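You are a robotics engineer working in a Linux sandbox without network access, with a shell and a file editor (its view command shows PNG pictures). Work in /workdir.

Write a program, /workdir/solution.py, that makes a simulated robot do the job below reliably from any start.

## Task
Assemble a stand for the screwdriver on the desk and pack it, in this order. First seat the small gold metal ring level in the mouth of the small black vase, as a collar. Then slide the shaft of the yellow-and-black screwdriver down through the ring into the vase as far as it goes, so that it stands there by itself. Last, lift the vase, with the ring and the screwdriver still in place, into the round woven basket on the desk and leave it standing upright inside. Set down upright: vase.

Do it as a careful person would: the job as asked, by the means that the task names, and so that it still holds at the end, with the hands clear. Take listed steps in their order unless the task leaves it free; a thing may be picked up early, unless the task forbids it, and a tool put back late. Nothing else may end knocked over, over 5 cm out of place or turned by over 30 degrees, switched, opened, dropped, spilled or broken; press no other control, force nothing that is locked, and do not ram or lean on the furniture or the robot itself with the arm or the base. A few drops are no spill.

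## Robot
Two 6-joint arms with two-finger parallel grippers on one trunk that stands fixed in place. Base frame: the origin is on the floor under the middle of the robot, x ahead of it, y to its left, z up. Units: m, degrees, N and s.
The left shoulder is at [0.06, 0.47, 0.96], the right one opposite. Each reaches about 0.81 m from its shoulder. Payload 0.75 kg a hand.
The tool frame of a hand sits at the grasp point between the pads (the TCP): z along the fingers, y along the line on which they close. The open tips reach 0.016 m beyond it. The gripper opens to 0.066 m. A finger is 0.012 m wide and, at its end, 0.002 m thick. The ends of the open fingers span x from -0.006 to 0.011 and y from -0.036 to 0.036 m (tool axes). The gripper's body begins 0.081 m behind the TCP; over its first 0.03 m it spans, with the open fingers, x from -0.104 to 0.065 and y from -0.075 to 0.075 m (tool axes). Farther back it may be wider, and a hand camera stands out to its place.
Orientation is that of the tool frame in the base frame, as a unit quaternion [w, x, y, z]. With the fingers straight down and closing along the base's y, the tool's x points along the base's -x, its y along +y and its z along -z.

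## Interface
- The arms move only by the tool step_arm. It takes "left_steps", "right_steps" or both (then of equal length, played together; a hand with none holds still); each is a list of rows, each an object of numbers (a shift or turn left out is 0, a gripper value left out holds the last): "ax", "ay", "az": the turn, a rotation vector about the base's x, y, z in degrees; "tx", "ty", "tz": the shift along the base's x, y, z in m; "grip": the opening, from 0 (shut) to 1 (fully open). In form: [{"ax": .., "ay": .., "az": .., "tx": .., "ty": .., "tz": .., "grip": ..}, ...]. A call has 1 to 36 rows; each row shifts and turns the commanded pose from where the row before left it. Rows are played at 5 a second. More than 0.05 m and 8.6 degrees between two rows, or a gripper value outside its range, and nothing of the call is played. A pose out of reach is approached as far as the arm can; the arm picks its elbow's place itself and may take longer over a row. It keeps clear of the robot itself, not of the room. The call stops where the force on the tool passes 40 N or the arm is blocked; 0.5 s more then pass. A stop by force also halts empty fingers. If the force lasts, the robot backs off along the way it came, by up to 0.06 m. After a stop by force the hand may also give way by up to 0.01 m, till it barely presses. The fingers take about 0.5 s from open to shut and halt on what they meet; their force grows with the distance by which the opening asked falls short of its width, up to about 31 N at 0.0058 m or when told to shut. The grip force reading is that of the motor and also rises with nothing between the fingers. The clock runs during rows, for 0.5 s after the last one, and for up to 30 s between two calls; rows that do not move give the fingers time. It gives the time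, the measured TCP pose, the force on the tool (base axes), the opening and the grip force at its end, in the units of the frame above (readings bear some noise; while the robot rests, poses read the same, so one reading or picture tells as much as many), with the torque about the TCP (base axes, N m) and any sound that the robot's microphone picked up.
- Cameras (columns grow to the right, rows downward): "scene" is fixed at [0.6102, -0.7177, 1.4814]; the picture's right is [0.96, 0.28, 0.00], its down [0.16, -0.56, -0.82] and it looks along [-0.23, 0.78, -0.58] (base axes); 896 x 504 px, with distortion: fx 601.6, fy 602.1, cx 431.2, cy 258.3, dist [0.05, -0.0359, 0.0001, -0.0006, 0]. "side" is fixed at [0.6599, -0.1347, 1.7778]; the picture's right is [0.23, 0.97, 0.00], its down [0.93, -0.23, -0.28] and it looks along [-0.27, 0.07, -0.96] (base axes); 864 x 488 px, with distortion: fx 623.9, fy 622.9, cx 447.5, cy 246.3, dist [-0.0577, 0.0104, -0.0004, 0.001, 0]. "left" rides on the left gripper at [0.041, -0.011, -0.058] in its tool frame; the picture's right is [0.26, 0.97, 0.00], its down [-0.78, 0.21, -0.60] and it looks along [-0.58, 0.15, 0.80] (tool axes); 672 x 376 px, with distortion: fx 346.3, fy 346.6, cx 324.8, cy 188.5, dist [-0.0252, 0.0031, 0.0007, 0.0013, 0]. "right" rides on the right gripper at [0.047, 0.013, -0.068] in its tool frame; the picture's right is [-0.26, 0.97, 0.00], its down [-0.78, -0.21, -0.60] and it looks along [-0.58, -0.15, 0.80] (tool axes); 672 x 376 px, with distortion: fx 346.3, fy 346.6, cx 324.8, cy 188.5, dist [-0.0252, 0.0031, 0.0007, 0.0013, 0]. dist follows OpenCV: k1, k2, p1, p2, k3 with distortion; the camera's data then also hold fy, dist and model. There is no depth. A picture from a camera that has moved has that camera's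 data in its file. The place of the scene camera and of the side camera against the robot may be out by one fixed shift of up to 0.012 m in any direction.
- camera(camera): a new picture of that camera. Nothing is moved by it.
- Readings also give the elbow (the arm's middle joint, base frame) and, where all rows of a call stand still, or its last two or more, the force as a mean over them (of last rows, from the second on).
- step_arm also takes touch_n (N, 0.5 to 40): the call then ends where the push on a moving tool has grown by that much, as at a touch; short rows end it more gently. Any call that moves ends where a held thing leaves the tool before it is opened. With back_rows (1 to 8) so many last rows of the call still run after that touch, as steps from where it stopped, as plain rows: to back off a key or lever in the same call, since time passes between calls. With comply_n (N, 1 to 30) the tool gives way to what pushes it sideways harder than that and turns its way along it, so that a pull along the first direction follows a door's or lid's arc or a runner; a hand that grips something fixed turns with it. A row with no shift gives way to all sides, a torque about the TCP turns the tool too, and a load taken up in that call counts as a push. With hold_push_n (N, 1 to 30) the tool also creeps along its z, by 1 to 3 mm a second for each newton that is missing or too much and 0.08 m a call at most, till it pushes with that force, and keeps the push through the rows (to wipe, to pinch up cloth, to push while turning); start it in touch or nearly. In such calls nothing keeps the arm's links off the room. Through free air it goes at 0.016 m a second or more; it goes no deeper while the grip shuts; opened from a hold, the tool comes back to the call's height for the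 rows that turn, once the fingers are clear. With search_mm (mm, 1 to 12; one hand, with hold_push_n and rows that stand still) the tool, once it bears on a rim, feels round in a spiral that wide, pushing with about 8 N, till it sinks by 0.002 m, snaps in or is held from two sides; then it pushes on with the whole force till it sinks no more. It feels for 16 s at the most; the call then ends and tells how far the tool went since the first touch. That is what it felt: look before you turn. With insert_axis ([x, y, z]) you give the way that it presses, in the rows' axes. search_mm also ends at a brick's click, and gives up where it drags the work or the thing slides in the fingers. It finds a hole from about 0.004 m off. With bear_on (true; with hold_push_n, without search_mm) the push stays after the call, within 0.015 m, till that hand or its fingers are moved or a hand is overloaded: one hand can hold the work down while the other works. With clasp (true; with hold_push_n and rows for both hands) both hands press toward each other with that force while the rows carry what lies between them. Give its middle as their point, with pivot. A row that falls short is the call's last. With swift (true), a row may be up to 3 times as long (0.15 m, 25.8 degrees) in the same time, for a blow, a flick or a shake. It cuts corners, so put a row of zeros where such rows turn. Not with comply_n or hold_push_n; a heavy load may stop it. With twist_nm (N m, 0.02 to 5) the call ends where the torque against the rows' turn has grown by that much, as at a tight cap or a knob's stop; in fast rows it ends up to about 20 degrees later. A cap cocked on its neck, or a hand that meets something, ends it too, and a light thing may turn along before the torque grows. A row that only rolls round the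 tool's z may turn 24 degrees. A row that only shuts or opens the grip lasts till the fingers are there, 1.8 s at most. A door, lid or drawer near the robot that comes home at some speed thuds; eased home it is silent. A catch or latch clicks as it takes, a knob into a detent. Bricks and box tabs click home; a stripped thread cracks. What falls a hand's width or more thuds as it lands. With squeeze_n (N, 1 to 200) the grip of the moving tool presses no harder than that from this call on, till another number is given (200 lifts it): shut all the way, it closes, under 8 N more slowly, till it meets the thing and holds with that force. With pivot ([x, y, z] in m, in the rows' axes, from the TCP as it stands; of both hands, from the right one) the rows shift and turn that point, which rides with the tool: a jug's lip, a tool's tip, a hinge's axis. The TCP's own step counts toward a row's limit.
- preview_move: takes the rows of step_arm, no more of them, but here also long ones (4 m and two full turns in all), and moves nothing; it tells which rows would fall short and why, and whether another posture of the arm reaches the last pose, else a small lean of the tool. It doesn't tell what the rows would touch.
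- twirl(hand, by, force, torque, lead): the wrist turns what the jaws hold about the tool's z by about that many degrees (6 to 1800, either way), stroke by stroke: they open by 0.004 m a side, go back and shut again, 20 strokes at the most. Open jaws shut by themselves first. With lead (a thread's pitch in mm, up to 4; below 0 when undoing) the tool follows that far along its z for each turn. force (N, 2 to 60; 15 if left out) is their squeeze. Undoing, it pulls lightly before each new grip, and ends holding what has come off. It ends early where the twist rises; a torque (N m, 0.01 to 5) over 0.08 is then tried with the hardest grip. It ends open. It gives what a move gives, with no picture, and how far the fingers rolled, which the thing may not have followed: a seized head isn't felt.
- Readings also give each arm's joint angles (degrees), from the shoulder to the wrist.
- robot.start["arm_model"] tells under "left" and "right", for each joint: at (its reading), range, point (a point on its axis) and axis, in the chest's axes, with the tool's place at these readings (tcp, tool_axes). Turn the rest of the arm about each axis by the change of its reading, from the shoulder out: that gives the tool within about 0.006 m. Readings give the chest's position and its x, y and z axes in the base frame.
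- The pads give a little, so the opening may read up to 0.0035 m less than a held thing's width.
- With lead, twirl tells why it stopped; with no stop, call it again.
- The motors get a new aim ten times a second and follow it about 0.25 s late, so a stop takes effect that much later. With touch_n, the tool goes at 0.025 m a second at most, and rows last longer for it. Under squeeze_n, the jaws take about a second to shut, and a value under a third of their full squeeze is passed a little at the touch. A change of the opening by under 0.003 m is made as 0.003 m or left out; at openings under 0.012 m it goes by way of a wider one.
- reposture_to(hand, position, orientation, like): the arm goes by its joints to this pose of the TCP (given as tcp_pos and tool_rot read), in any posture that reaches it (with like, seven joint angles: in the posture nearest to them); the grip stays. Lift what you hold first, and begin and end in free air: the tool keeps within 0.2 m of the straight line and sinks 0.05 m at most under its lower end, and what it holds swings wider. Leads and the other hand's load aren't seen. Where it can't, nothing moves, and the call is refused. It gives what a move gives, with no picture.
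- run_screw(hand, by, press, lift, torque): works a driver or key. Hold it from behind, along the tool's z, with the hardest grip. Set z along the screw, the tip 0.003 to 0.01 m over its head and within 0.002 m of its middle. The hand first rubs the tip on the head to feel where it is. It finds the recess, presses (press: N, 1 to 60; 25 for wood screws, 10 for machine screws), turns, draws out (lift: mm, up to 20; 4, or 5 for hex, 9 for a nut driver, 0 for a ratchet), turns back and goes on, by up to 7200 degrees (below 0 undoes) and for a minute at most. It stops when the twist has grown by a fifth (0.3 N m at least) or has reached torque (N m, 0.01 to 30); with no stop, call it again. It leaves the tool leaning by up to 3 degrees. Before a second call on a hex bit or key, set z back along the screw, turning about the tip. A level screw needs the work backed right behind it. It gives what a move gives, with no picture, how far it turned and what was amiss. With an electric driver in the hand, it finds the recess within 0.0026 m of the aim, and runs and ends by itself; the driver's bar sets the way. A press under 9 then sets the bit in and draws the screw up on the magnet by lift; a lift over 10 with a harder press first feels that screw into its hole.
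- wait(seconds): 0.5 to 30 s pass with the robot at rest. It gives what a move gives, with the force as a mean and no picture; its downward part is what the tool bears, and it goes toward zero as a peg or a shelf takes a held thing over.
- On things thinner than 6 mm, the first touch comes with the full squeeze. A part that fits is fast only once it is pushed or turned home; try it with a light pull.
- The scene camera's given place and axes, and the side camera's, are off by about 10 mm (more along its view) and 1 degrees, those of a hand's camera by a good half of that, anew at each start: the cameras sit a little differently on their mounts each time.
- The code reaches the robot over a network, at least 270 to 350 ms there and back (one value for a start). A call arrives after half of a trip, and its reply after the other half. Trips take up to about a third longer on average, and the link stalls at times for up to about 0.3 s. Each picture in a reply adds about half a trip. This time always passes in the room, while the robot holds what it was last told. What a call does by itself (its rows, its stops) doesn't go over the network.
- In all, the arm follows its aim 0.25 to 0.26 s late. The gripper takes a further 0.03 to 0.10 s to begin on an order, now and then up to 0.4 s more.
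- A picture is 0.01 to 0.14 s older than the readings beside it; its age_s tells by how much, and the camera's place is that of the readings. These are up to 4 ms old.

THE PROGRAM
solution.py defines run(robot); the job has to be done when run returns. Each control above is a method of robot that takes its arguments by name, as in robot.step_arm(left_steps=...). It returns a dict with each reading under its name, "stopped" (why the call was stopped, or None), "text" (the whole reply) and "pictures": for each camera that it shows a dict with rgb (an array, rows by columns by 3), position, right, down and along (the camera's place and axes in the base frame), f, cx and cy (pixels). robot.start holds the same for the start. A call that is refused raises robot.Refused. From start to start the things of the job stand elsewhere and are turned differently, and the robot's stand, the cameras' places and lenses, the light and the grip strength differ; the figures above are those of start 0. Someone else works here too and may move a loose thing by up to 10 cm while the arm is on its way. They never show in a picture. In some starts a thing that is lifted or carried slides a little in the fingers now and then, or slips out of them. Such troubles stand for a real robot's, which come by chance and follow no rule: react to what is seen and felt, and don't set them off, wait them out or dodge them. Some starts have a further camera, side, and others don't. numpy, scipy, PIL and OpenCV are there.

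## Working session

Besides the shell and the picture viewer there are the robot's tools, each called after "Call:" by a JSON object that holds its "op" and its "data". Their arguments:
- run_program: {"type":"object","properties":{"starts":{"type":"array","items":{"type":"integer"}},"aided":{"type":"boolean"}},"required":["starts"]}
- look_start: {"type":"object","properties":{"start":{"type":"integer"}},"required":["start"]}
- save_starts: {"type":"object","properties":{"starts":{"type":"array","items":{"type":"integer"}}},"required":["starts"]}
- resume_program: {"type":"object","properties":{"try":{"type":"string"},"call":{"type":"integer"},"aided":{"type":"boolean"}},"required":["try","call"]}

Start 0 reads:
time_s: 0.0
left_tcp_pos: [0.2778, 0.0828, 1.0961]
left_tool_rot: [-0.004, 0.001, 1.0, 0.004]
left_ft_force: [-0.5, 1.0, -0.3]
left_torque: [-0.03, -0.02, 0.0]
left_gripper_width: 0.0659
left_grasp_force: 0.1
left_joint angles: [60.6, 19.3, 0.0, 56.7, 0.2, 104.6, 60.5]
left_elbow: [0.136, 0.335, 1.223]
right_tcp_pos: [0.3132, -0.1653, 1.0962]
right_tool_rot: [-0.004, -0.001, 1.0, -0.004]
right_ft_force: [0.4, 0.3, 0.6]
right_torque: [-0.03, 0.03, -0.02]
right_gripper_width: 0.0659
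right_grasp_force: 0.2
right_joint angles: [50.3, 8.3, 0.0, 72.6, 0.0, 99.8, 50.1]
right_elbow: [0.1251, -0.3911, 1.2481]
chest position: [-0.0001, -0.0001, 0.9601]
chest axes: [[1.0, 0.0, 0.0], [0.0, 1.0, 0.0], [0.0, 0.0, 1.0]]
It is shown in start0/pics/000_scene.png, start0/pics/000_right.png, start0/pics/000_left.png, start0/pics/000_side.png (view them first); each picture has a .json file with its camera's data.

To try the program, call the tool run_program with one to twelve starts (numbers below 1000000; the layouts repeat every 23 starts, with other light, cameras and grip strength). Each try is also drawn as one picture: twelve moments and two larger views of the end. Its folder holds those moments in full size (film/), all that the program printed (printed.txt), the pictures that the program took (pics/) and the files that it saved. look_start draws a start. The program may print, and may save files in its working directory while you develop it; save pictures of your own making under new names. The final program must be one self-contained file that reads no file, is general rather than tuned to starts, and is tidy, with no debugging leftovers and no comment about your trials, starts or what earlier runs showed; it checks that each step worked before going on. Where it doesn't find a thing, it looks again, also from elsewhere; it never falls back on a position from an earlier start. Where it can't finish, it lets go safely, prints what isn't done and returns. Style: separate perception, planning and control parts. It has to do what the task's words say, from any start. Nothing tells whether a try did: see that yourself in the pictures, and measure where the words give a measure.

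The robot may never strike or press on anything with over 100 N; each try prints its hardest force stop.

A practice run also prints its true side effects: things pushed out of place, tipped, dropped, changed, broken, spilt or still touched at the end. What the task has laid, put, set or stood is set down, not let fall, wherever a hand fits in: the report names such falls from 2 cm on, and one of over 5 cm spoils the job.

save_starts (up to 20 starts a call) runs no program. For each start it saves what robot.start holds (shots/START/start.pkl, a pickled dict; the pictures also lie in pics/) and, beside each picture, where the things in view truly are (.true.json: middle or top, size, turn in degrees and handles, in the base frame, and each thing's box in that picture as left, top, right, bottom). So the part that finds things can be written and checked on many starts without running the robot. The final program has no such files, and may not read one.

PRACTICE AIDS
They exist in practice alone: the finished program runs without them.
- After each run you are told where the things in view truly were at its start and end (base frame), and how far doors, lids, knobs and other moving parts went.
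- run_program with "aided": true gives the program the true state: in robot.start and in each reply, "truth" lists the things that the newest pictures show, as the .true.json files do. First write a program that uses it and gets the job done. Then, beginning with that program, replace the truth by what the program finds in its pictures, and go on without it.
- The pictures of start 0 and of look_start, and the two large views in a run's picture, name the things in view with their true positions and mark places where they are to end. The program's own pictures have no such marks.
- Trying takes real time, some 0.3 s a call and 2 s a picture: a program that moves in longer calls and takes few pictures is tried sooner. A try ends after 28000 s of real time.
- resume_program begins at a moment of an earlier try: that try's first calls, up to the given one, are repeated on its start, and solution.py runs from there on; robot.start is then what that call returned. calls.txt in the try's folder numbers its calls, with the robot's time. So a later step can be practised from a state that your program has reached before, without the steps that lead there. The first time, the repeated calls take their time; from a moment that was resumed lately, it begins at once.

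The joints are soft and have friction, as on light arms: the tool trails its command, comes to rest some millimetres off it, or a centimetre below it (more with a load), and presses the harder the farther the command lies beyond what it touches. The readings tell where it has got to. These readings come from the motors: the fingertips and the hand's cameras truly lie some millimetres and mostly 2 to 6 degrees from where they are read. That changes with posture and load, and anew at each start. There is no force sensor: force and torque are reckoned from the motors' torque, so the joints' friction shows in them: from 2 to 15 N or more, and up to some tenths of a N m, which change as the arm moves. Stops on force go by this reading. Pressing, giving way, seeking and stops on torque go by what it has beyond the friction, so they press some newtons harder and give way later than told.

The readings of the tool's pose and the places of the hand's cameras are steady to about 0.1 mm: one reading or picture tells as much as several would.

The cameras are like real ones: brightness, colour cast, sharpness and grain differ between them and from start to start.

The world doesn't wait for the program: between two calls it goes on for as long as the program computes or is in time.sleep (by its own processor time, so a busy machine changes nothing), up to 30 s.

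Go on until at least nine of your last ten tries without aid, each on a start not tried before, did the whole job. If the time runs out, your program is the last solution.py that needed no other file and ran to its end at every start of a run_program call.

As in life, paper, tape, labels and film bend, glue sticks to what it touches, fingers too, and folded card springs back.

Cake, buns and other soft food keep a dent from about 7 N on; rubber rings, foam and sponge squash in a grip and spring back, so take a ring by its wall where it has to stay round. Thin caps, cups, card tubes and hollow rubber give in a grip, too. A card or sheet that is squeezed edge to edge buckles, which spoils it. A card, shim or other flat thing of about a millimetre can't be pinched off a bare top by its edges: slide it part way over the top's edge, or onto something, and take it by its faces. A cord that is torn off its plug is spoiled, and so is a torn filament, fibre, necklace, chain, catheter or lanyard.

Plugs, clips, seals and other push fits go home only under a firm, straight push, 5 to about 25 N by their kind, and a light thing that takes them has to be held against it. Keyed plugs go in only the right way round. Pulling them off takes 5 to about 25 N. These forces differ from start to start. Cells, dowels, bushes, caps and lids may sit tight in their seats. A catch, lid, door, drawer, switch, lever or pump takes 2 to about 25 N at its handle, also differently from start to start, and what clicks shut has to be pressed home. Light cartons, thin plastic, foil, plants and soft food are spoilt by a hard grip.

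```bash
cd /workdir; ls -laR . | head -50; cat start0/pics/*.json; nproc; free -g; python3 -c "import cv2, scipy, numpy; print(cv2.__version__, scipy.__version__, numpy.__version__)"; pip list 2>/dev/null
```

```text
.:
total 16
drwxr-xr-x  4 agent agent 4096 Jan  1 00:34 .
drwxr-xr-x 22 root  root  4096 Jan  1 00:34 ..
drwxr-xr-x  2 agent agent 4096 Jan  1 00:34 pics
drwxr-xr-x  3 agent agent 4096 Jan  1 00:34 start0

./pics:
total 8
drwxr-xr-x 2 agent agent 4096 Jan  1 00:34 .
drwxr-xr-x 4 agent agent 4096 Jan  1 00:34 ..

./start0:
total 12
drwxr-xr-x 3 agent agent 4096 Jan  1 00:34 .
drwxr-xr-x 4 agent agent 4096 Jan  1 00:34 ..
drwxr-xr-x 2 agent agent 4096 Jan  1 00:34 pics

./start0/pics:
total 1784
drwxr-xr-x 2 agent agent   4096 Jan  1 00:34 .
drwxr-xr-x 3 agent agent   4096 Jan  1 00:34 ..
-rw-r--r-- 1 agent agent    274 Jan  1  1970 000_left.json
-rw-r--r-- 1 agent agent 302802 Jan  1  1970 000_left.png
-rw-r--r-- 1 agent agent    276 Jan  1  1970 000_right.json
-rw-r--r-- 1 agent agent 325553 Jan  1  1970 000_right.png
-rw-r--r-- 1 agent agent    274 Jan  1  1970 000_scene.json
-rw-r--r-- 1 agent agent 650059 Jan  1  1970 000_scene.png
-rw-r--r-- 1 agent agent    270 Jan  1  1970 000_side.json
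-rw-r--r-- 1 agent agent 516990 Jan  1  1970 000_side.png
{"position": [0.238, 0.0711, 1.1546], "right": [-0.2539, 0.9672, 0.0111], "down": [0.7811, 0.1983, 0.5921], "along": [0.5705, 0.159, -0.8058], "f": 346.3, "cx": 324.8, "cy": 188.5, "fy": 346.6, "dist": [-0.0252, 0.0031, 0.0007, 0.0013, 0], "model": "radial", "age_s": 0.056}{"position": [0.266, -0.1529, 1.1637], "right": [0.2548, 0.9669, -0.01], "down": [0.7805, -0.1996, 0.5925], "along": [0.5708, -0.1588, -0.8056], "f": 346.3, "cx": 324.8, "cy": 188.5, "fy": 346.6, "dist": [-0.0252, 0.0031, 0.0007, 0.0013, 0], "model": "radial", "age_s": 0.033}{"position": [0.6102, -0.7177, 1.4814], "right": [0.9586, 0.2846, 0.0], "down": [0.1649, -0.5553, -0.8151], "along": [-0.232, 0.7814, -0.5793], "f": 601.6, "cx": 431.2, "cy": 258.3, "fy": 602.1, "dist": [0.05, -0.0359, 0.0001, -0.0006, 0], "model": "radial", "age_s": 0.105}{"position": [0.6599, -0.1347, 1.7778], "right": [0.235, 0.972, 0.0], "down": [0.9331, -0.2256, -0.28], "along": [-0.2721, 0.0658, -0.96], "f": 623.9, "cx": 447.5, "cy": 246.3, "fy": 622.9, "dist": [-0.0577, 0.0104, -0.0004, 0.001, 0], "model": "radial", "age_s": 0.123}2
               total        used        free      shared  buff/cache   available
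Mem:               3           0           3           0           0           3
Swap:              0           0           0
4.12.0 1.16.1 2.3.5
```

View /workdir/start0/pics/000_scene.png

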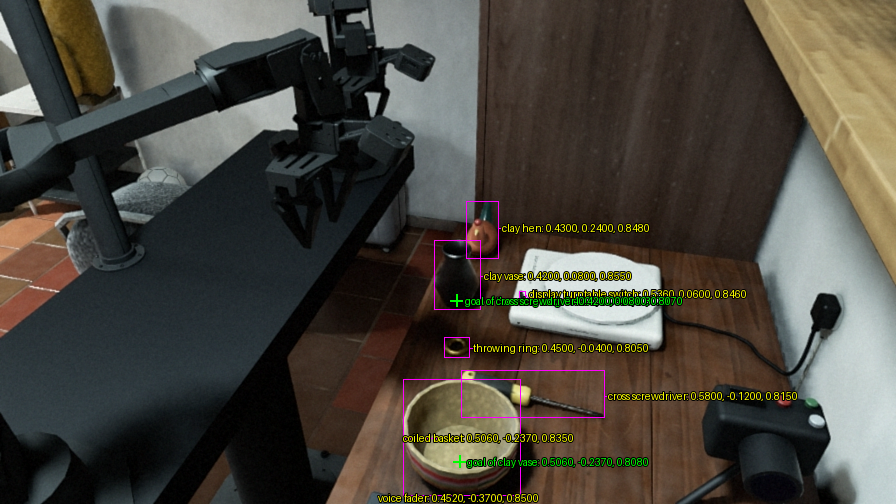

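View /workdir/start0/pics/000_side.png

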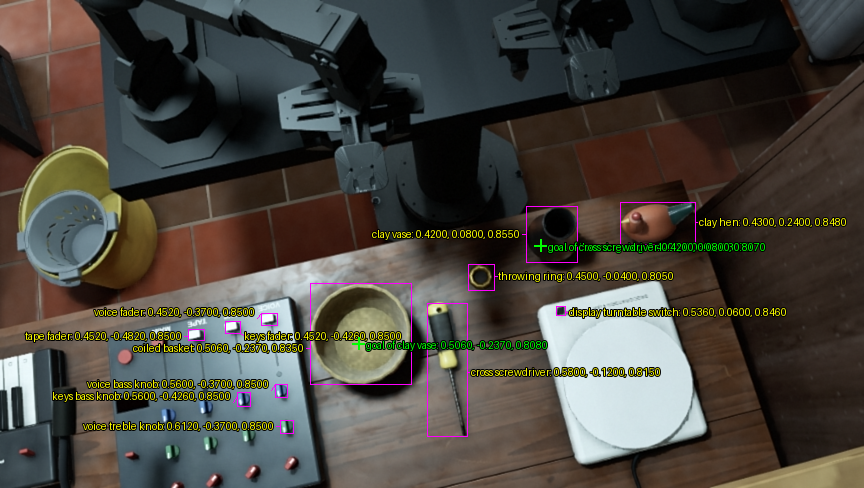

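View /workdir/start0/pics/000_left.png

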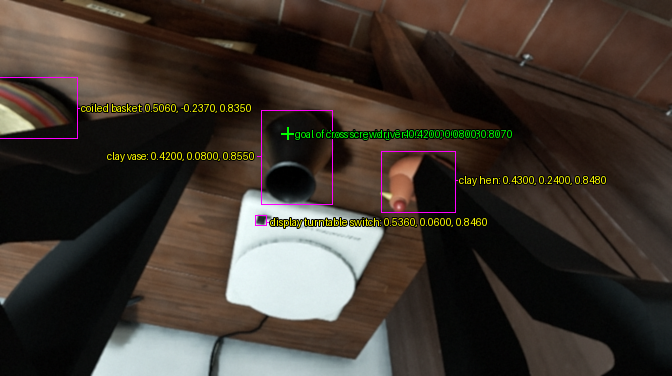

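View /workdir/start0/pics/000_right.png

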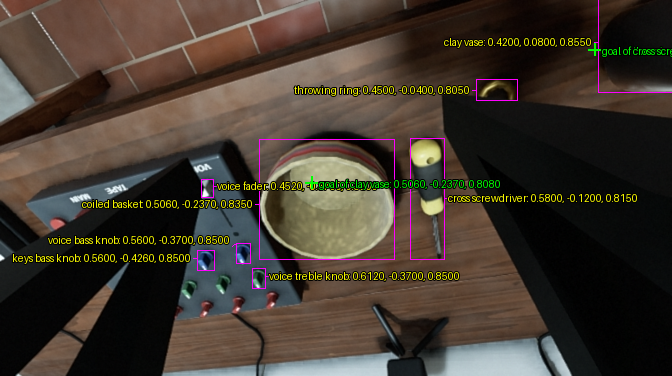

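Call:
{"op": "save_starts", "data": {"starts": [0,1,2,3,4,5,6,7,8,9,10,11,12,13,14,15,16,17,18,19]}}

```text
shots/0: start.pkl, pics/000_scene.true.json, pics/000_right.true.json, pics/000_left.true.json, pics/000_side.true.json
shots/1: start.pkl, pics/000_scene.true.json, pics/000_right.true.json, pics/000_left.true.json, pics/000_side.true.json
shots/2: start.pkl, pics/000_scene.true.json, pics/000_right.true.json, pics/000_left.true.json, pics/000_side.true.json
shots/3: start.pkl, pics/000_scene.true.json, pics/000_right.true.json, pics/000_left.true.json, pics/000_side.true.json
shots/4: start.pkl, pics/000_scene.true.json, pics/000_right.true.json, pics/000_left.true.json, pics/000_side.true.json
shots/5: start.pkl, pics/000_scene.true.json, pics/000_right.true.json, pics/000_left.true.json, pics/000_side.true.json
shots/6: start.pkl, pics/000_scene.true.json, pics/000_right.true.json, pics/000_left.true.json, pics/000_side.true.json
shots/7: start.pkl, pics/000_scene.true.json, pics/000_right.true.json, pics/000_left.true.json, pics/000_side.true.json
shots/8: start.pkl, pics/000_scene.true.json, pics/000_right.true.json, pics/000_left.true.json, pics/000_side.true.json
shots/9: start.pkl, pics/000_scene.true.json, pics/000_right.true.json, pics/000_left.true.json, pics/000_side.true.json
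shots/10: start.pkl, pics/000_scene.true.json, pics/000_right.true.json, pics/000_left.true.json, pics/000_side.true.json
shots/11: start.pkl, pics/000_scene.true.json, pics/000_right.true.json, pics/000_left.true.json, pics/000_side.true.json
shots/12: start.pkl, pics/000_scene.true.json, pics/000_right.true.json, pics/000_left.true.json, pics/000_side.true.json
shots/13: start.pkl, pics/000_scene.true.json, pics/000_right.true.json, pics/000_left.true.json, pics/000_side.true.json
shots/14: start.pkl, pics/000_scene.true.json, pics/000_right.true.json, pics/000_left.true.json, pics/000_side.true.json
shots/15: start.pkl, pics/000_scene.true.json, pics/000_right.true.json, pics/000_left.true.json, pics/000_side.true.json
shots/16: start.pkl, pics/000_scene.true.json, pics/000_right.true.json, pics/000_left.true.json, pics/000_side.true.json
shots/17: start.pkl, pics/000_scene.true.json, pics/000_right.true.json, pics/000_left.true.json, pics/000_side.true.json
shots/18: start.pkl, pics/000_scene.true.json, pics/000_right.true.json, pics/000_left.true.json, pics/000_side.true.json
shots/19: start.pkl, pics/000_scene.true.json, pics/000_right.true.json, pics/000_left.true.json, pics/000_side.true.json
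```

```bash
cd /workdir; ls; ls shots | head -30; ls -R shots/0
```

```text
pics
shots
start0
0
1
10
11
12
13
14
15
16
17
18
19
2
3
4
5
6
7
8
9
shots/0:
pics
start.pkl

shots/0/pics:
000_left.json
000_left.png
000_left.true.json
000_right.json
000_right.png
000_right.true.json
000_scene.json
000_scene.png
000_scene.true.json
000_side.json
000_side.png
000_side.true.json
```

```bash
cd /workdir; cat shots/0/pics/000_side.true.json; echo; python3 -c "
import pickle
d=pickle.load(open('shots/0/start.pkl','rb'))
for k,v in d.items():
    if k=='pictures':
        for c,p in v.items(): print(c,{a:(b if a!='rgb' else b.shape) for a,b in p.items()})
    else: print(k,':',v)
"
```

```text
{"time_s": 0.0, "things": [{"name": "throwing ring", "centre": [0.45, -0.04, 0.805], "size": [0.047, 0.048, 0.014], "yaw": 0.0, "tilt": 0, "foot_top_z": [0.798, 0.812], "box": [468, 264, 494, 290]}, {"name": "clay vase", "centre": [0.42, 0.08, 0.855], "size": [0.08, 0.076, 0.111], "yaw": 0.0, "tilt": 0, "foot_top_z": [0.8, 0.911], "box": [526, 206, 577, 262]}, {"name": "cross screwdriver", "centre": [0.58, -0.12, 0.815], "size": [0.204, 0.034, 0.031], "yaw": 0.0, "tilt": 0, "foot_top_z": [0.8, 0.831], "handles": [[0.524, -0.12, 0.815]], "box": [427, 303, 467, 436]}, {"name": "coiled basket", "centre": [0.506, -0.237, 0.835], "size": [0.147, 0.147, 0.07], "yaw": -6.0, "tilt": 0, "foot_top_z": [0.8, 0.87], "box": [310, 283, 411, 384]}, {"name": "voice fader", "centre": [0.452, -0.37, 0.85], "handles": [[0.452, -0.37, 0.853]], "moves": "slides", "axis": [1.0, 0.0, 0.0], "now": 0.0, "shut_open": [0.0, 0.064], "box": [261, 313, 277, 325]}, {"name": "clay hen", "centre": [0.43, 0.24, 0.848], "size": [0.12, 0.06, 0.097], "yaw": -90.0, "tilt": 0, "foot_top_z": [0.8, 0.897], "box": [620, 202, 695, 244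]}, {"name": "display turntable switch", "centre": [0.536, 0.06, 0.846], "handles": [[0.535, 0.06, 0.851]], "moves": "turns", "axis": [0.0, 1.0, 0.0], "pivot": [0.54, 0.06, 0.835], "now": -0.0, "shut_open": [0.0, 36.0], "box": [556, 306, 565, 315]}, {"name": "keys fader", "centre": [0.452, -0.426, 0.85], "handles": [[0.452, -0.426, 0.853]], "moves": "slides", "axis": [1.0, 0.0, 0.0], "now": 0.0, "shut_open": [0.0, 0.064], "box": [225, 321, 240, 333]}, {"name": "voice bass knob", "centre": [0.56, -0.37, 0.85], "handles": [[0.56, -0.37, 0.855]], "moves": "turns", "axis": [0.0, 0.0, -1.0], "pivot": [0.56, -0.37, 0.84], "now": 130.0, "shut_open": [0.0, 260.0], "box": [275, 384, 287, 397]}, {"name": "tape fader", "centre": [0.452, -0.482, 0.85], "handles": [[0.452, -0.482, 0.853]], "moves": "slides", "axis": [1.0, 0.0, 0.0], "now": 0.0, "shut_open": [0.0, 0.064], "box": [188, 329, 204, 340]}, {"name": "keys bass knob", "centre": [0.56, -0.426, 0.85], "handles": [[0.56, -0.426, 0.855]], "moves": "turns", "axis": [0.0, 0.0, -1.0], "pivot": [0.56, -0.426, 0.84], "now": 130.0, "shut_open": [0.0, 260.0], "box": [237, 392, 250, 406]}, {"name": "voice treble knob", "centre": [0.612, -0.37, 0.85], "handles": [[0.612, -0.37, 0.855]], "moves": "turns", "axis": [0.0, 0.0, -1.0], "pivot": [0.612, -0.37, 0.84], "now": 130.0, "shut_open": [0.0, 260.0], "box": [280, 420, 293, 433]}]}
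stopped : None
text : time_s: 0.0
left_tcp_pos: [0.2778, 0.0828, 1.0961]
left_tool_rot: [-0.004, 0.001, 1.0, 0.004]
left_ft_force: [-0.5, 1.0, -0.3]
left_torque: [-0.03, -0.02, 0.0]
left_gripper_width: 0.0659
left_grasp_force: 0.1
left_joint angles: [60.6, 19.3, 0.0, 56.7, 0.2, 104.6, 60.5]
left_elbow: [0.136, 0.335, 1.223]
right_tcp_pos: [0.3132, -0.1653, 1.0962]
right_tool_rot: [-0.004, -0.001, 1.0, -0.004]
right_ft_force: [0.4, 0.3, 0.6]
right_torque: [-0.03, 0.03, -0.02]
right_gripper_width: 0.0659
right_grasp_force: 0.2
right_joint angles: [50.3, 8.3, 0.0, 72.6, 0.0, 99.8, 50.1]
right_elbow: [0.1251, -0.3911, 1.2481]
chest position: [-0.0001, -0.0001, 0.9601]
chest axes: [[1.0, 0.0, 0.0], [0.0, 1.0, 0.0], [0.0, 0.0, 1.0]]
time_s : 0.0
left_tcp_pos : [0.2778, 0.0828, 1.0961]
left_tool_rot : [-0.004, 0.001, 1.0, 0.004]
left_ft_force : [-0.5, 1.0, -0.3]
left_torque : [-0.03, -0.02, 0.0]
left_gripper_width : 0.0659
left_grasp_force : 0.1
left_joint angles : [60.6, 19.3, 0.0, 56.7, 0.2, 104.6, 60.5]
left_elbow : [0.136, 0.335, 1.223]
right_tcp_pos : [0.3132, -0.1653, 1.0962]
right_tool_rot : [-0.004, -0.001, 1.0, -0.004]
right_ft_force : [0.4, 0.3, 0.6]
right_torque : [-0.03, 0.03, -0.02]
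right_gripper_width : 0.0659
right_grasp_force : 0.2
right_joint angles : [50.3, 8.3, 0.0, 72.6, 0.0, 99.8, 50.1]
right_elbow : [0.1251, -0.3911, 1.2481]
chest position : [-0.0001, -0.0001, 0.9601]
chest axes : [[1.0, 0.0, 0.0], [0.0, 1.0, 0.0], [0.0, 0.0, 1.0]]
scene {'position': array([ 0.6102, -0.7177,  1.4814]), 'right': array([0.9586, 0.2846, 0.    ]), 'down': array([ 0.1649, -0.5553, -0.8151]), 'along': array([-0.232 ,  0.7814, -0.5793]), 'f': 601.6, 'cx': 431.2, 'cy': 258.3, 'fy': 602.1, 'dist': array([ 0.05  , -0.0359,  0.0001, -0.0006,  0.    ]), 'model': 'radial', 'age_s': 0.105, 'rgb': (504, 896, 3)}
right {'position': array([ 0.266 , -0.1529,  1.1637]), 'right': array([ 0.2548,  0.9669, -0.01  ]), 'down': array([ 0.7805, -0.1996,  0.5925]), 'along': array([ 0.5708, -0.1588, -0.8056]), 'f': 346.3, 'cx': 324.8, 'cy': 188.5, 'fy': 346.6, 'dist': array([-0.0252,  0.0031,  0.0007,  0.0013,  0.    ]), 'model': 'radial', 'age_s': 0.033, 'rgb': (376, 672, 3)}
left {'position': array([0.238 , 0.0711, 1.1546]), 'right': array([-0.2539,  0.9672,  0.0111]), 'down': array([0.7811, 0.1983, 0.5921]), 'along': array([ 0.5705,  0.159 , -0.8058]), 'f': 346.3, 'cx': 324.8, 'cy': 188.5, 'fy': 346.6, 'dist': array([-0.0252,  0.0031,  0.0007,  0.0013,  0.    ]), 'model': 'radial', 'age_s': 0.056, 'rgb': (376, 672, 3)}
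side {'position': array([ 0.6599, -0.1347,  1.7778]), 'right': array([0.235, 0.972, 0.   ]), 'down': array([ 0.9331, -0.2256, -0.28  ]), 'along': array([-0.2721,  0.0658, -0.96  ]), 'f': 623.9, 'cx': 447.5, 'cy': 246.3, 'fy': 622.9, 'dist': array([-0.0577,  0.0104, -0.0004,  0.001 ,  0.    ]), 'model': 'radial', 'age_s': 0.123, 'rgb': (488, 864, 3)}
arm_model : {'left': {'at': [60.56, 19.35, 0.0, 56.71, 0.21, 104.63, 60.49], 'range': [[-175.0, 175.0], [-104.0, 70.0], [0.0, 0.0], [2.0, 178.0], [-175.0, 175.0], [-105.0, 126.0], [-175.0, 175.0]], 'point': [[0.06, 0.47, -0.048], [0.06, 0.47, 0.0], [0.06, 0.47, 0.0], [0.1365, 0.3345, 0.2633], [0.2319, 0.1655, 0.3115], [0.2796, 0.0809, 0.3356], [0.2786, 0.0819, 0.2309]], 'axis': [[0.0, 0.0, -1.0], [0.8709, 0.4915, 0.0], [0.0, 0.0, 0.0], [0.8709, 0.4915, 0.0], [-0.477, 0.8452, -0.2409], [0.8713, 0.4907, -0.0035], [0.009, -0.0088, 0.9999]], 'slides': [False, False, False, False, False, False, False], 'tcp': [0.2779, 0.0827, 0.1359], 'tool_axes': [[-1.0, 0.0014, 0.0082], [0.0014, 1.0, 0.0088], [-0.0082, 0.0088, -0.9999]]}, 'right': {'at': [50.26, 8.29, 0.0, 72.61, 0.04, 99.8, 50.14], 'range': [[-175.0, 175.0], [-104.0, 70.0], [0.0, 0.0], [2.0, 178.0], [-175.0, 175.0], [-105.0, 126.0], [-175.0, 175.0]], 'point': [[0.06, -0.47, -0.0481], [0.06, -0.47, 0.0], [0.06, -0.47, 0.0], [0.1253, -0.3914, 0.2883], [0.2516, -0.2396, 0.3199], [0.3147, -0.1636, 0.3358], [0.3138, -0.1646, 0.231]], 'axis': [[0.0, 0.0, 1.0], [-0.769, 0.6393, 0.0], [0.0, 0.0, 0.0], [-0.769, 0.6393, 0.0], [0.6312, 0.7593, 0.1582], [-0.769, 0.6392, 0.0007], [-0.0083, -0.0089, -0.9999]], 'slides': [False, False, False, False, False, False, False], 'tcp': [0.3131, -0.1654, 0.136], 'tool_axes': [[-1.0, -0.0014, 0.0075], [-0.0015, 1.0, -0.0089], [-0.0075, -0.0089, -0.9999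]]}}
```

Call:
{"op": "save_starts", "data": {"starts": [20,21,22,23,24,25,26,27,28,29,30,31,32,33,34,35,36,37,38,39]}}

```text
shots/20: start.pkl, pics/000_scene.true.json, pics/000_right.true.json, pics/000_left.true.json, pics/000_side.true.json
shots/21: start.pkl, pics/000_scene.true.json, pics/000_right.true.json, pics/000_left.true.json, pics/000_side.true.json
shots/22: start.pkl, pics/000_scene.true.json, pics/000_right.true.json, pics/000_left.true.json, pics/000_side.true.json
shots/23: start.pkl, pics/000_scene.true.json, pics/000_right.true.json, pics/000_left.true.json, pics/000_side.true.json
shots/24: start.pkl, pics/000_scene.true.json, pics/000_right.true.json, pics/000_left.true.json, pics/000_side.true.json
shots/25: start.pkl, pics/000_scene.true.json, pics/000_right.true.json, pics/000_left.true.json, pics/000_side.true.json
shots/26: start.pkl, pics/000_scene.true.json, pics/000_right.true.json, pics/000_left.true.json, pics/000_side.true.json
shots/27: start.pkl, pics/000_scene.true.json, pics/000_right.true.json, pics/000_left.true.json, pics/000_side.true.json
shots/28: start.pkl, pics/000_scene.true.json, pics/000_right.true.json, pics/000_left.true.json, pics/000_side.true.json
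shots/29: start.pkl, pics/000_scene.true.json, pics/000_right.true.json, pics/000_left.true.json, pics/000_side.true.json
shots/30: start.pkl, pics/000_scene.true.json, pics/000_right.true.json, pics/000_left.true.json, pics/000_side.true.json
shots/31: start.pkl, pics/000_scene.true.json, pics/000_right.true.json, pics/000_left.true.json, pics/000_side.true.json
shots/32: start.pkl, pics/000_scene.true.json, pics/000_right.true.json, pics/000_left.true.json, pics/000_side.true.json
shots/33: start.pkl, pics/000_scene.true.json, pics/000_right.true.json, pics/000_left.true.json, pics/000_side.true.json
shots/34: start.pkl, pics/000_scene.true.json, pics/000_right.true.json, pics/000_left.true.json, pics/000_side.true.json
shots/35: start.pkl, pics/000_scene.true.json, pics/000_right.true.json, pics/000_left.true.json, pics/000_side.true.json
shots/36: start.pkl, pics/000_scene.true.json, pics/000_right.true.json, pics/000_left.true.json, pics/000_side.true.json
shots/37: start.pkl, pics/000_scene.true.json, pics/000_right.true.json, pics/000_left.true.json, pics/000_side.true.json
shots/38: start.pkl, pics/000_scene.true.json, pics/000_right.true.json, pics/000_left.true.json, pics/000_side.true.json
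shots/39: start.pkl, pics/000_scene.true.json, pics/000_right.true.json, pics/000_left.true.json, pics/000_side.true.json
```

```bash
cd /workdir; cat > tab.py <<'E'
import json,glob,pickle,sys
for s in range(40):
    T={}
    seen={}
    for f in glob.glob(f'shots/{s}/pics/*.true.json'):
        c=f.split('_')[-1].split('.')[0]
        for t in json.load(open(f))['things']:
            T[t['name']]=t; seen.setdefault(t['name'],[]).append(c[:2])
    d=pickle.load(open(f'shots/{s}/start.pkl','rb'))
    print(s, list(d['pictures']), 'sc',d['pictures']['scene']['position'], d['pictures']['scene']['rgb'].shape, d['pictures']['left']['rgb'].shape, d['left_tcp_pos'], d['right_tcp_pos'])
    for n in ['throwing ring','clay vase','cross screwdriver','coiled basket']:
        t=T.get(n)
        print('    ',n,t and (t['centre'],t['size'],t['yaw'],t['foot_top_z'],t.get('handles'),seen[n]))
    print('    ',[(n,t['centre'][:2]) for n,t in T.items() if 'size' in t and n not in ['throwing ring','clay vase','cross screwdriver','coiled basket']])
E
python3 tab.py | head -140
```

```text
0 ['scene', 'right', 'left', 'side'] sc [ 0.6102 -0.7177  1.4814] (504, 896, 3) (376, 672, 3) [0.2778, 0.0828, 1.0961] [0.3132, -0.1653, 1.0962]
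     throwing ring ([0.45, -0.04, 0.805], [0.047, 0.048, 0.014], 0.0, [0.798, 0.812], None, ['si', 'sc', 'ri', 'le'])
     clay vase ([0.42, 0.08, 0.855], [0.08, 0.076, 0.111], 0.0, [0.8, 0.911], None, ['si', 'sc', 'ri', 'le'])
     cross screwdriver ([0.58, -0.12, 0.815], [0.204, 0.034, 0.031], 0.0, [0.8, 0.831], [[0.524, -0.12, 0.815]], ['si', 'sc', 'ri', 'le'])
     coiled basket ([0.506, -0.237, 0.835], [0.147, 0.147, 0.07], -6.0, [0.8, 0.87], None, ['si', 'sc', 'ri', 'le'])
     [('clay hen', [0.43, 0.24])]
1 ['scene', 'right', 'left', 'side'] sc [ 0.5868 -0.4884  1.5635] (504, 896, 3) (376, 672, 3) [0.3085, 0.1756, 1.0961] [0.2878, -0.0356, 1.0943]
     throwing ring ([0.4, 0.06, 0.805], [0.047, 0.048, 0.014], 0.0, [0.798, 0.812], None, ['si', 'sc', 'ri', 'le'])
     clay vase ([0.37, 0.18, 0.855], [0.08, 0.076, 0.111], 0.0, [0.8, 0.911], None, ['si', 'sc', 'ri', 'le'])
     cross screwdriver ([0.53, -0.02, 0.815], [0.204, 0.034, 0.031], 0.0, [0.8, 0.831], [[0.474, -0.02, 0.815]], ['si', 'sc', 'ri', 'le'])
     coiled basket ([0.364, -0.137, 0.835], [0.147, 0.147, 0.07], -92.0, [0.8, 0.87], None, ['si', 'sc', 'ri', 'le'])
     [('clay hen', [0.38, 0.34]), ('display turntable', [0.59, 0.23])]
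2 ['scene', 'right', 'left', 'side'] sc [ 0.5843 -0.7274  1.9017] (504, 896, 3) (376, 672, 3) [0.3097, 0.1712, 1.0965] [0.2737, -0.0966, 1.0953]
     throwing ring ([0.4, 0.01, 0.805], [0.047, 0.048, 0.014], 0.0, [0.798, 0.812], None, ['si', 'sc', 'ri', 'le'])
     clay vase ([0.37, 0.13, 0.855], [0.08, 0.076, 0.111], 0.0, [0.8, 0.911], None, ['si', 'sc', 'ri', 'le'])
     cross screwdriver ([0.53, -0.07, 0.815], [0.204, 0.034, 0.031], 0.0, [0.8, 0.831], [[0.474, -0.07, 0.815]], ['si', 'sc', 'ri', 'le'])
     coiled basket ([0.408, -0.193, 0.835], [0.147, 0.147, 0.07], 95.0, [0.8, 0.87], None, ['si', 'sc', 'ri', 'le'])
     [('clay hen', [0.38, 0.29]), ('display turntable', [0.59, 0.18])]
3 ['scene', 'right', 'left', 'side'] sc [ 0.5447 -0.7149  1.9125] (504, 896, 3) (376, 672, 3) [0.313, 0.1673, 1.1329] [0.2768, -0.0864, 1.0951]
     throwing ring ([0.4, 0.01, 0.805], [0.047, 0.048, 0.014], 0.0, [0.798, 0.812], None, ['si', 'sc', 'ri', 'le'])
     clay vase ([0.37, 0.13, 0.855], [0.08, 0.076, 0.111], 0.0, [0.8, 0.911], None, ['si', 'sc', 'ri', 'le'])
     cross screwdriver ([0.53, -0.07, 0.815], [0.204, 0.034, 0.031], 0.0, [0.8, 0.831], [[0.474, -0.07, 0.815]], ['si', 'sc', 'ri', 'le'])
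     coiled basket ([0.425, -0.191, 0.835], [0.147, 0.147, 0.07], -90.0, [0.8, 0.87], None, ['si', 'sc', 'ri', 'le'])
     [('clay hen', [0.38, 0.29]), ('display turntable', [0.59, 0.18])]
4 ['scene', 'right', 'left', 'side'] sc [ 0.5363 -0.8141  1.7463] (504, 896, 3) (376, 672, 3) [0.2934, 0.199, 1.1182] [0.2883, -0.0316, 1.0939]
     throwing ring ([0.35, 0.06, 0.805], [0.047, 0.048, 0.014], 0.0, [0.798, 0.812], None, ['si', 'sc', 'ri', 'le'])
     clay vase ([0.32, 0.18, 0.855], [0.08, 0.076, 0.111], 0.0, [0.8, 0.911], None, ['si', 'sc', 'ri', 'le'])
     cross screwdriver ([0.48, -0.02, 0.815], [0.204, 0.034, 0.031], 0.0, [0.8, 0.831], [[0.424, -0.02, 0.815]], ['si', 'sc', 'ri', 'le'])
     coiled basket ([0.379, -0.135, 0.835], [0.147, 0.147, 0.07], -174.0, [0.8, 0.87], None, ['si', 'sc', 'ri', 'le'])
     [('clay hen', [0.33, 0.34]), ('display turntable', [0.54, 0.23])]
5 ['scene', 'right', 'left', 'side'] sc [-0.2875  0.4961  1.806 ] (504, 896, 3) (376, 672, 3) [0.328, 0.26, 1.0969] [0.279, -0.0801, 1.0957]
     throwing ring ([0.35, 0.06, 0.805], [0.047, 0.048, 0.014], 0.0, [0.798, 0.812], None, ['si', 'sc', 'ri', 'le'])
     clay vase ([0.32, 0.18, 0.855], [0.08, 0.076, 0.111], 0.0, [0.8, 0.911], None, ['si', 'sc', 'ri', 'le'])
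     cross screwdriver ([0.48, -0.02, 0.815], [0.204, 0.034, 0.031], 0.0, [0.8, 0.831], [[0.424, -0.02, 0.815]], ['si', 'sc', 'ri', 'le'])
     coiled basket ([0.455, -0.145, 0.835], [0.147, 0.147, 0.07], -2.0, [0.8, 0.87], None, ['si', 'sc', 'ri', 'le'])
     [('clay hen', [0.33, 0.34]), ('display turntable', [0.54, 0.23])]
6 ['scene', 'right', 'left', 'side'] sc [ 0.571  -0.4557  1.6565] (504, 896, 3) (376, 672, 3) [0.3057, 0.1788, 1.1234] [0.2799, -0.0759, 1.0955]
     throwing ring ([0.4, 0.01, 0.805], [0.047, 0.048, 0.014], 0.0, [0.798, 0.812], None, ['si', 'sc', 'ri', 'le'])
     clay vase ([0.37, 0.13, 0.855], [0.08, 0.076, 0.111], 0.0, [0.8, 0.911], None, ['si', 'sc', 'ri', 'le'])
     cross screwdriver ([0.53, -0.07, 0.815], [0.204, 0.034, 0.031], 0.0, [0.8, 0.831], [[0.474, -0.07, 0.815]], ['si', 'sc', 'ri', 'le'])
     coiled basket ([0.443, -0.19, 0.835], [0.147, 0.147, 0.07], -8.0, [0.8, 0.87], None, ['si', 'sc', 'ri', 'le'])
     [('clay hen', [0.38, 0.29]), ('display turntable', [0.59, 0.18])]
7 ['scene', 'right', 'left', 'side'] sc [ 0.5623 -0.6653  1.8852] (504, 896, 3) (376, 672, 3) [0.3463, 0.2354, 1.0971] [0.2788, -0.0804, 1.0952]
     throwing ring ([0.4, 0.06, 0.805], [0.047, 0.048, 0.014], 0.0, [0.798, 0.812], None, ['si', 'sc', 'ri', 'le'])
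     clay vase ([0.37, 0.18, 0.855], [0.08, 0.076, 0.111], 0.0, [0.8, 0.911], None, ['si', 'sc', 'ri', 'le'])
     cross screwdriver ([0.53, -0.02, 0.815], [0.204, 0.034, 0.031], 0.0, [0.8, 0.831], [[0.474, -0.02, 0.815]], ['si', 'sc', 'ri', 'le'])
     coiled basket ([0.449, -0.147, 0.835], [0.147, 0.147, 0.07], -90.0, [0.8, 0.87], None, ['si', 'sc', 'ri', 'le'])
     [('clay hen', [0.38, 0.34]), ('display turntable', [0.59, 0.23])]
8 ['scene', 'right', 'left', 'side'] sc [ 0.1735 -0.9458  1.6633] (504, 896, 3) (376, 672, 3) [0.3027, 0.1843, 1.0964] [0.262, -0.1244, 1.0961]
     throwing ring ([0.4, 0.01, 0.805], [0.047, 0.048, 0.014], 0.0, [0.798, 0.812], None, ['si', 'sc', 'ri', 'le'])
     clay vase ([0.37, 0.13, 0.855], [0.08, 0.076, 0.111], 0.0, [0.8, 0.911], None, ['si', 'sc', 'ri', 'le'])
     cross screwdriver ([0.53, -0.07, 0.815], [0.204, 0.034, 0.031], 0.0, [0.8, 0.831], [[0.474, -0.07, 0.815]], ['si', 'sc', 'ri', 'le'])
     coiled basket ([0.478, -0.183, 0.835], [0.147, 0.147, 0.07], 7.0, [0.8, 0.87], None, ['si', 'sc', 'ri', 'le'])
     [('clay hen', [0.38, 0.29]), ('display turntable', [0.59, 0.18])]
9 ['scene', 'right', 'left', 'side'] sc [ 0.6564 -0.5618  1.5387] (504, 896, 3) (376, 672, 3) [0.3094, 0.1729, 1.0962] [0.2798, -0.0774, 1.0949]
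     throwing ring ([0.4, 0.01, 0.805], [0.047, 0.048, 0.014], 0.0, [0.798, 0.812], None, ['si', 'sc', 'ri', 'le'])
     clay vase ([0.37, 0.13, 0.855], [0.08, 0.076, 0.111], 0.0, [0.8, 0.911], None, ['si', 'sc', 'ri', 'le'])
     cross screwdriver ([0.53, -0.07, 0.815], [0.204, 0.034, 0.031], 0.0, [0.8, 0.831], [[0.474, -0.07, 0.815]], ['si', 'sc', 'ri', 'le'])
     coiled basket ([0.518, -0.192, 0.835], [0.147, 0.147, 0.07], 175.0, [0.8, 0.87], None, ['si', 'sc', 'ri', 'le'])
     [('clay hen', [0.38, 0.29]), ('display turntable', [0.59, 0.18])]
10 ['scene', 'right', 'left', 'side'] sc [ 0.6384 -0.561   1.542 ] (504, 896, 3) (376, 672, 3) [0.3108, 0.1699, 1.0959] [0.2808, -0.0748, 1.0957]
     throwing ring ([0.4, 0.01, 0.805], [0.047, 0.048, 0.014], 0.0, [0.798, 0.812], None, ['si', 'sc', 'ri', 'le'])
     clay vase ([0.37, 0.13, 0.855], [0.08, 0.076, 0.111], 0.0, [0.8, 0.911], None, ['si', 'sc', 'ri', 'le'])
     cross screwdriver ([0.53, -0.07, 0.815], [0.204, 0.034, 0.031], 0.0, [0.8, 0.831], [[0.474, -0.07, 0.815]], ['si', 'sc', 'ri', 'le'])
     coiled basket ([0.461, -0.187, 0.835], [0.147, 0.147, 0.07], 92.0, [0.8, 0.87], None, ['si', 'sc', 'ri', 'le'])
     [('clay hen', [0.38, 0.29]), ('display turntable', [0.59, 0.18])]
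11 ['scene', 'right', 'left', 'side'] sc [ 0.5846 -0.6712  1.4203] (504, 896, 3) (376, 672, 3) [0.3033, 0.1832, 1.1388] [0.2702, -0.1046, 1.0956]
     throwing ring ([0.4, 0.01, 0.805], [0.047, 0.048, 0.014], 0.0, [0.798, 0.812], None, ['si', 'sc', 'ri', 'le'])
     clay vase ([0.37, 0.13, 0.855], [0.08, 0.076, 0.111], 0.0, [0.8, 0.911], None, ['si', 'sc', 'ri', 'le'])
     cross screwdriver ([0.53, -0.07, 0.815], [0.204, 0.034, 0.031], 0.0, [0.8, 0.831], [[0.474, -0.07, 0.815]], ['si', 'sc', 'ri', 'le'])
     coiled basket ([0.41, -0.189, 0.835], [0.147, 0.147, 0.07], -94.0, [0.8, 0.87], None, ['si', 'sc', 'ri', 'le'])
     [('clay hen', [0.38, 0.29]), ('display turntable', [0.59, 0.18])]
12 ['scene', 'right', 'left', 'side'] sc [ 0.7026 -0.7084  1.8754] (504, 896, 3) (376, 672, 3) [0.302, 0.1854, 1.0961] [0.272, -0.0991, 1.0957]
     throwing ring ([0.45, 0.01, 0.805], [0.047, 0.048, 0.014], 0.0, [0.798, 0.812], None, ['si', 'sc', 'ri', 'le'])
     clay vase ([0.42, 0.13, 0.855], [0.08, 0.076, 0.111], 0.0, [0.8, 0.911], None, ['si', 'sc', 'ri', 'le'])
     cross screwdriver ([0.58, -0.07, 0.815], [0.204, 0.034, 0.031], 0.0, [0.8, 0.831], [[0.524, -0.07, 0.815]], ['si', 'sc', 'ri', 'le'])
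     coiled basket ([0.469, -0.179, 0.835], [0.147, 0.147, 0.07], 179.0, [0.8, 0.87], None, ['si', 'sc', 'ri', 'le'])
     [('clay hen', [0.43, 0.29]), ('display turntable', [0.64, 0.18])]
13 ['scene', 'right', 'left', 'side'] sc [ 0.3859 -0.617   1.5332] (504, 896, 3) (376, 672, 3) [0.305, 0.1799, 1.0961] [0.2704, -0.1064, 1.0961]
     throwing ring ([0.4, 0.01, 0.805], [0.047, 0.048, 0.014], 0.0, [0.798, 0.812], None, ['si', 'sc', 'ri', 'le'])
     clay vase ([0.37, 0.13, 0.855], [0.08, 0.076, 0.111], 0.0, [0.8, 0.911], None, ['si', 'sc', 'ri', 'le'])
     cross screwdriver ([0.53, -0.07, 0.815], [0.204, 0.034, 0.031], 0.0, [0.8, 0.831], [[0.474, -0.07, 0.815]], ['si', 'sc', 'ri', 'le'])
     coiled basket ([0.541, -0.181, 0.835], [0.147, 0.147, 0.07], 179.0, [0.8, 0.87], None, ['si', 'sc', 'ri', 'le'])
     [('clay hen', [0.38, 0.29]), ('display turntable', [0.59, 0.18])]
14 ['scene', 'right', 'left', 'side'] sc [ 0.6806 -0.7799  1.7615] (504, 896, 3) (376, 672, 3) [0.2815, 0.2152, 1.1539] [0.2758, -0.09, 1.0967]
     throwing ring ([0.4, 0.06, 0.805], [0.047, 0.048, 0.014], 0.0, [0.798, 0.812], None, ['si', 'sc', 'ri', 'le'])
     clay vase ([0.37, 0.18, 0.855], [0.08, 0.076, 0.111], 0.0, [0.8, 0.911], None, ['si', 'sc', 'ri', 'le'])
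     cross screwdriver ([0.53, -0.02, 0.815], [0.204, 0.034, 0.031], 0.0, [0.8, 0.831], [[0.474, -0.02, 0.815]], ['si', 'sc', 'ri', 'le'])
     coiled basket ([0.469, -0.144, 0.835], [0.147, 0.147, 0.07], -175.0, [0.8, 0.87], None, ['si', 'sc', 'ri', 'le'])
     [('clay hen', [0.38, 0.34])]
15 ['scene', 'right', 'left', 'side'] sc [ 0.4957 -0.7164  1.4104] (504, 896, 3) (376, 672, 3) [0.2634, 0.1232, 1.0954] [0.2789, -0.0794, 1.0955]
     throwing ring ([0.4, 0.01, 0.805], [0.047, 0.048, 0.014], 0.0, [0.798, 0.812], None, ['si', 'sc', 'ri', 'le'])
     clay vase ([0.37, 0.13, 0.855], [0.08, 0.076, 0.111], 0.0, [0.8, 0.911], None, ['si', 'sc', 'ri', 'le'])
     cross screwdriver ([0.53, -0.07, 0.815], [0.204, 0.034, 0.031], 0.0, [0.8, 0.831], [[0.474, -0.07, 0.815]], ['si', 'sc', 'ri', 'le'])
     coiled basket ([0.38, -0.187, 0.835], [0.147, 0.147, 0.07], -170.0, [0.8, 0.87], None, ['si', 'sc', 'ri', 'le'])
     [('clay hen', [0.38, 0.29]), ('display turntable', [0.59, 0.18])]
16 ['scene', 'right', 'left', 'side'] sc [ 0.5305 -0.6575  1.4642] (504, 896, 3) (376, 672, 3) [0.3077, 0.1745, 1.096] [0.2788, -0.0794, 1.0954]
     throwing ring ([0.4, 0.01, 0.805], [0.047, 0.048, 0.014], 0.0, [0.798, 0.812], None, ['si', 'sc', 'ri', 'le'])
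     clay vase ([0.37, 0.13, 0.855], [0.08, 0.076, 0.111], 0.0, [0.8, 0.911], None, ['si', 'sc', 'ri', 'le'])
     cross screwdriver ([0.53, -0.07, 0.815], [0.204, 0.034, 0.031], 0.0, [0.8, 0.831], [[0.474, -0.07, 0.815]], ['si', 'sc', 'ri', 'le'])
     coiled basket ([0.388, -0.188, 0.835], [0.147, 0.147, 0.07], 179.0, [0.8, 0.87], None, ['si', 'sc', 'ri', 'le'])
     [('clay hen', [0.38, 0.29]), ('display turntable', [0.59, 0.18])]
17 ['scene', 'right', 'left', 'side'] sc [ 0.5608 -0.8292  1.7231] (504, 896, 3) (376, 672, 3) [0.3062, 0.1791, 1.0965] [0.2889, -0.0292, 1.0942]
     throwing ring ([0.35, 0.06, 0.805], [0.047, 0.048, 0.014], 0.0, [0.798, 0.812], None, ['si', 'sc', 'ri', 'le'])
     clay vase ([0.32, 0.18, 0.855], [0.08, 0.076, 0.111], 0.0, [0.8, 0.911], None, ['si', 'sc', 'ri', 'le'])
     cross screwdriver ([0.48, -0.02, 0.815], [0.204, 0.034, 0.031], 0.0, [0.8, 0.831], [[0.424, -0.02, 0.815]], ['si', 'sc', 'ri', 'le'])
     coiled basket ([0.367, -0.136, 0.835], [0.147, 0.147, 0.07], 173.0, [0.8, 0.87], None, ['si', 'sc', 'ri', 'le'])
     [('clay hen', [0.33, 0.34]), ('display turntable', [0.54, 0.23])]
18 ['scene', 'right', 'left', 'side'] sc [ 0.5074 -0.4951  1.6022] (504, 896, 3) (376, 672, 3) [0.3146, 0.1638, 1.0964] [0.2794, -0.0768, 1.0952]
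     throwing ring ([0.45, 0.06, 0.805], [0.047, 0.048, 0.014], 0.0, [0.798, 0.812], None, ['si', 'sc', 'ri', 'le'])
     clay vase ([0.42, 0.18, 0.855], [0.08, 0.076, 0.111], 0.0, [0.8, 0.911], None, ['si', 'sc', 'ri', 'le'])
     cross screwdriver ([0.58, -0.02, 0.815], [0.204, 0.034, 0.031], 0.0, [0.8, 0.831], [[0.524, -0.02, 0.815]], ['si', 'sc', 'ri', 'le'])
     coiled basket ([0.424, -0.144, 0.835], [0.147, 0.147, 0.07], 93.0, [0.8, 0.87], None, ['si', 'sc', 'ri', 'le'])
     [('clay hen', [0.43, 0.34]), ('display turntable', [0.64, 0.23])]
19 ['scene', 'right', 'left', 'side'] sc [ 0.6759 -0.4703  1.4851] (504, 896, 3) (376, 672, 3) [0.3288, 0.2593, 1.097] [0.2817, -0.0689, 1.095]
     throwing ring ([0.35, 0.06, 0.805], [0.047, 0.048, 0.014], 0.0, [0.798, 0.812], None, ['si', 'sc', 'ri', 'le'])
     clay vase ([0.32, 0.18, 0.855], [0.08, 0.076, 0.111], 0.0, [0.8, 0.911], None, ['si', 'sc', 'ri', 'le'])
     cross screwdriver ([0.48, -0.02, 0.815], [0.204, 0.034, 0.031], 0.0, [0.8, 0.831], [[0.424, -0.02, 0.815]], ['si', 'sc', 'ri', 'le'])
     coiled basket ([0.339, -0.142, 0.835], [0.147, 0.147, 0.07], 1.0, [0.8, 0.87], None, ['si', 'sc', 'ri', 'le'])
     [('clay hen', [0.33, 0.34]), ('display turntable', [0.54, 0.23])]
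20 ['scene', 'right', 'left', 'side'] sc [ 0.6734 -0.6005  1.5595] (504, 896, 3) (376, 672, 3) [0.2762, 0.0893, 1.0957] [0.313, -0.1658, 1.0961]
     throwing ring ([0.4, -0.04, 0.805], [0.047, 0.048, 0.014], 0.0, [0.798, 0.812], None, ['si', 'sc', 'ri', 'le'])
     clay vase ([0.37, 0.08, 0.855], [0.08, 0.076, 0.111], 0.0, [0.8, 0.911], None, ['si', 'sc', 'ri', 'le'])
     cross screwdriver ([0.53, -0.12, 0.815], [0.204, 0.034, 0.031], 0.0, [0.8, 0.831], [[0.474, -0.12, 0.815]], ['si', 'sc', 'ri', 'le'])
     coiled basket ([0.501, -0.243, 0.835], [0.147, 0.147, 0.07], 90.0, [0.8, 0.87], None, ['si', 'sc', 'ri', 'le'])
     [('clay hen', [0.38, 0.24]), ('display turntable', [0.59, 0.13])]
21 ['scene', 'right', 'left', 'side'] sc [ 0.3228 -0.9308  1.8058] (504, 896, 3) (376, 672, 3) [0.2758, 0.0906, 1.0963] [0.2711, -0.1043, 1.0952]
     throwing ring ([0.4, -0.04, 0.805], [0.047, 0.048, 0.014], 0.0, [0.798, 0.812], None, ['si', 'sc', 'ri', 'le'])
     clay vase ([0.37, 0.08, 0.855], [0.08, 0.076, 0.111], 0.0, [0.8, 0.911], None, ['si', 'sc', 'ri', 'le'])
     cross screwdriver ([0.53, -0.12, 0.815], [0.204, 0.034, 0.031], 0.0, [0.8, 0.831], [[0.474, -0.12, 0.815]], ['si', 'sc', 'ri', 'le'])
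     coiled basket ([0.522, -0.243, 0.835], [0.147, 0.147, 0.07], -92.0, [0.8, 0.87], None, ['si', 'sc', 'ri', 'le'])
     [('clay hen', [0.38, 0.24]), ('display turntable', [0.59, 0.13])]
22 ['scene', 'right', 'left', 'side'] sc [ 0.3806 -0.6057  1.4836] (504, 896, 3) (376, 672, 3) [0.2907, 0.2032, 1.1516] [0.2776, -0.0855, 1.0953]
     throwing ring ([0.35, 0.06, 0.805], [0.047, 0.048, 0.014], 0.0, [0.798, 0.812], None, ['si', 'sc', 'ri', 'le'])
     clay vase ([0.32, 0.18, 0.855], [0.08, 0.076, 0.111], 0.0, [0.8, 0.911], None, ['si', 'sc', 'ri', 'le'])
     cross screwdriver ([0.48, -0.02, 0.815], [0.204, 0.034, 0.031], 0.0, [0.8, 0.831], [[0.424, -0.02, 0.815]], ['si', 'sc', 'ri', 'le'])
     coiled basket ([0.378, -0.137, 0.835], [0.147, 0.147, 0.07], -170.0, [0.8, 0.87], None, ['si', 'sc', 'ri', 'le'])
     [('clay hen', [0.33, 0.34]), ('display turntable', [0.54, 0.23])]
23 ['scene', 'right', 'left', 'side'] sc [ 0.5932 -0.6508  1.5654] (504, 896, 3) (376, 672, 3) [0.2638, 0.1221, 1.0961] [0.2709, -0.1042, 1.0956]
     throwing ring ([0.45, -0.04, 0.805], [0.047, 0.048, 0.014], 0.0, [0.798, 0.812], None, ['si', 'sc', 'ri', 'le'])Traceback (most recent call last):
  File "/workdir/tab.py", line 13, in <module>
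    print('    ',n,t and (t['centre'],t['size'],t['yaw'],t['foot_top_z'],t.get('handles'),seen[n]))
    ~~~~~^^^^^^^^^^^^^^^^^^^^^^^^^^^^^^^^^^^^^^^^^^^^^^^^^^^^^^^^^^^^^^^^^^^^^^^^^^^^^^^^^^^^^^^^^^
BrokenPipeError: [Errno 32] Broken pipe
```

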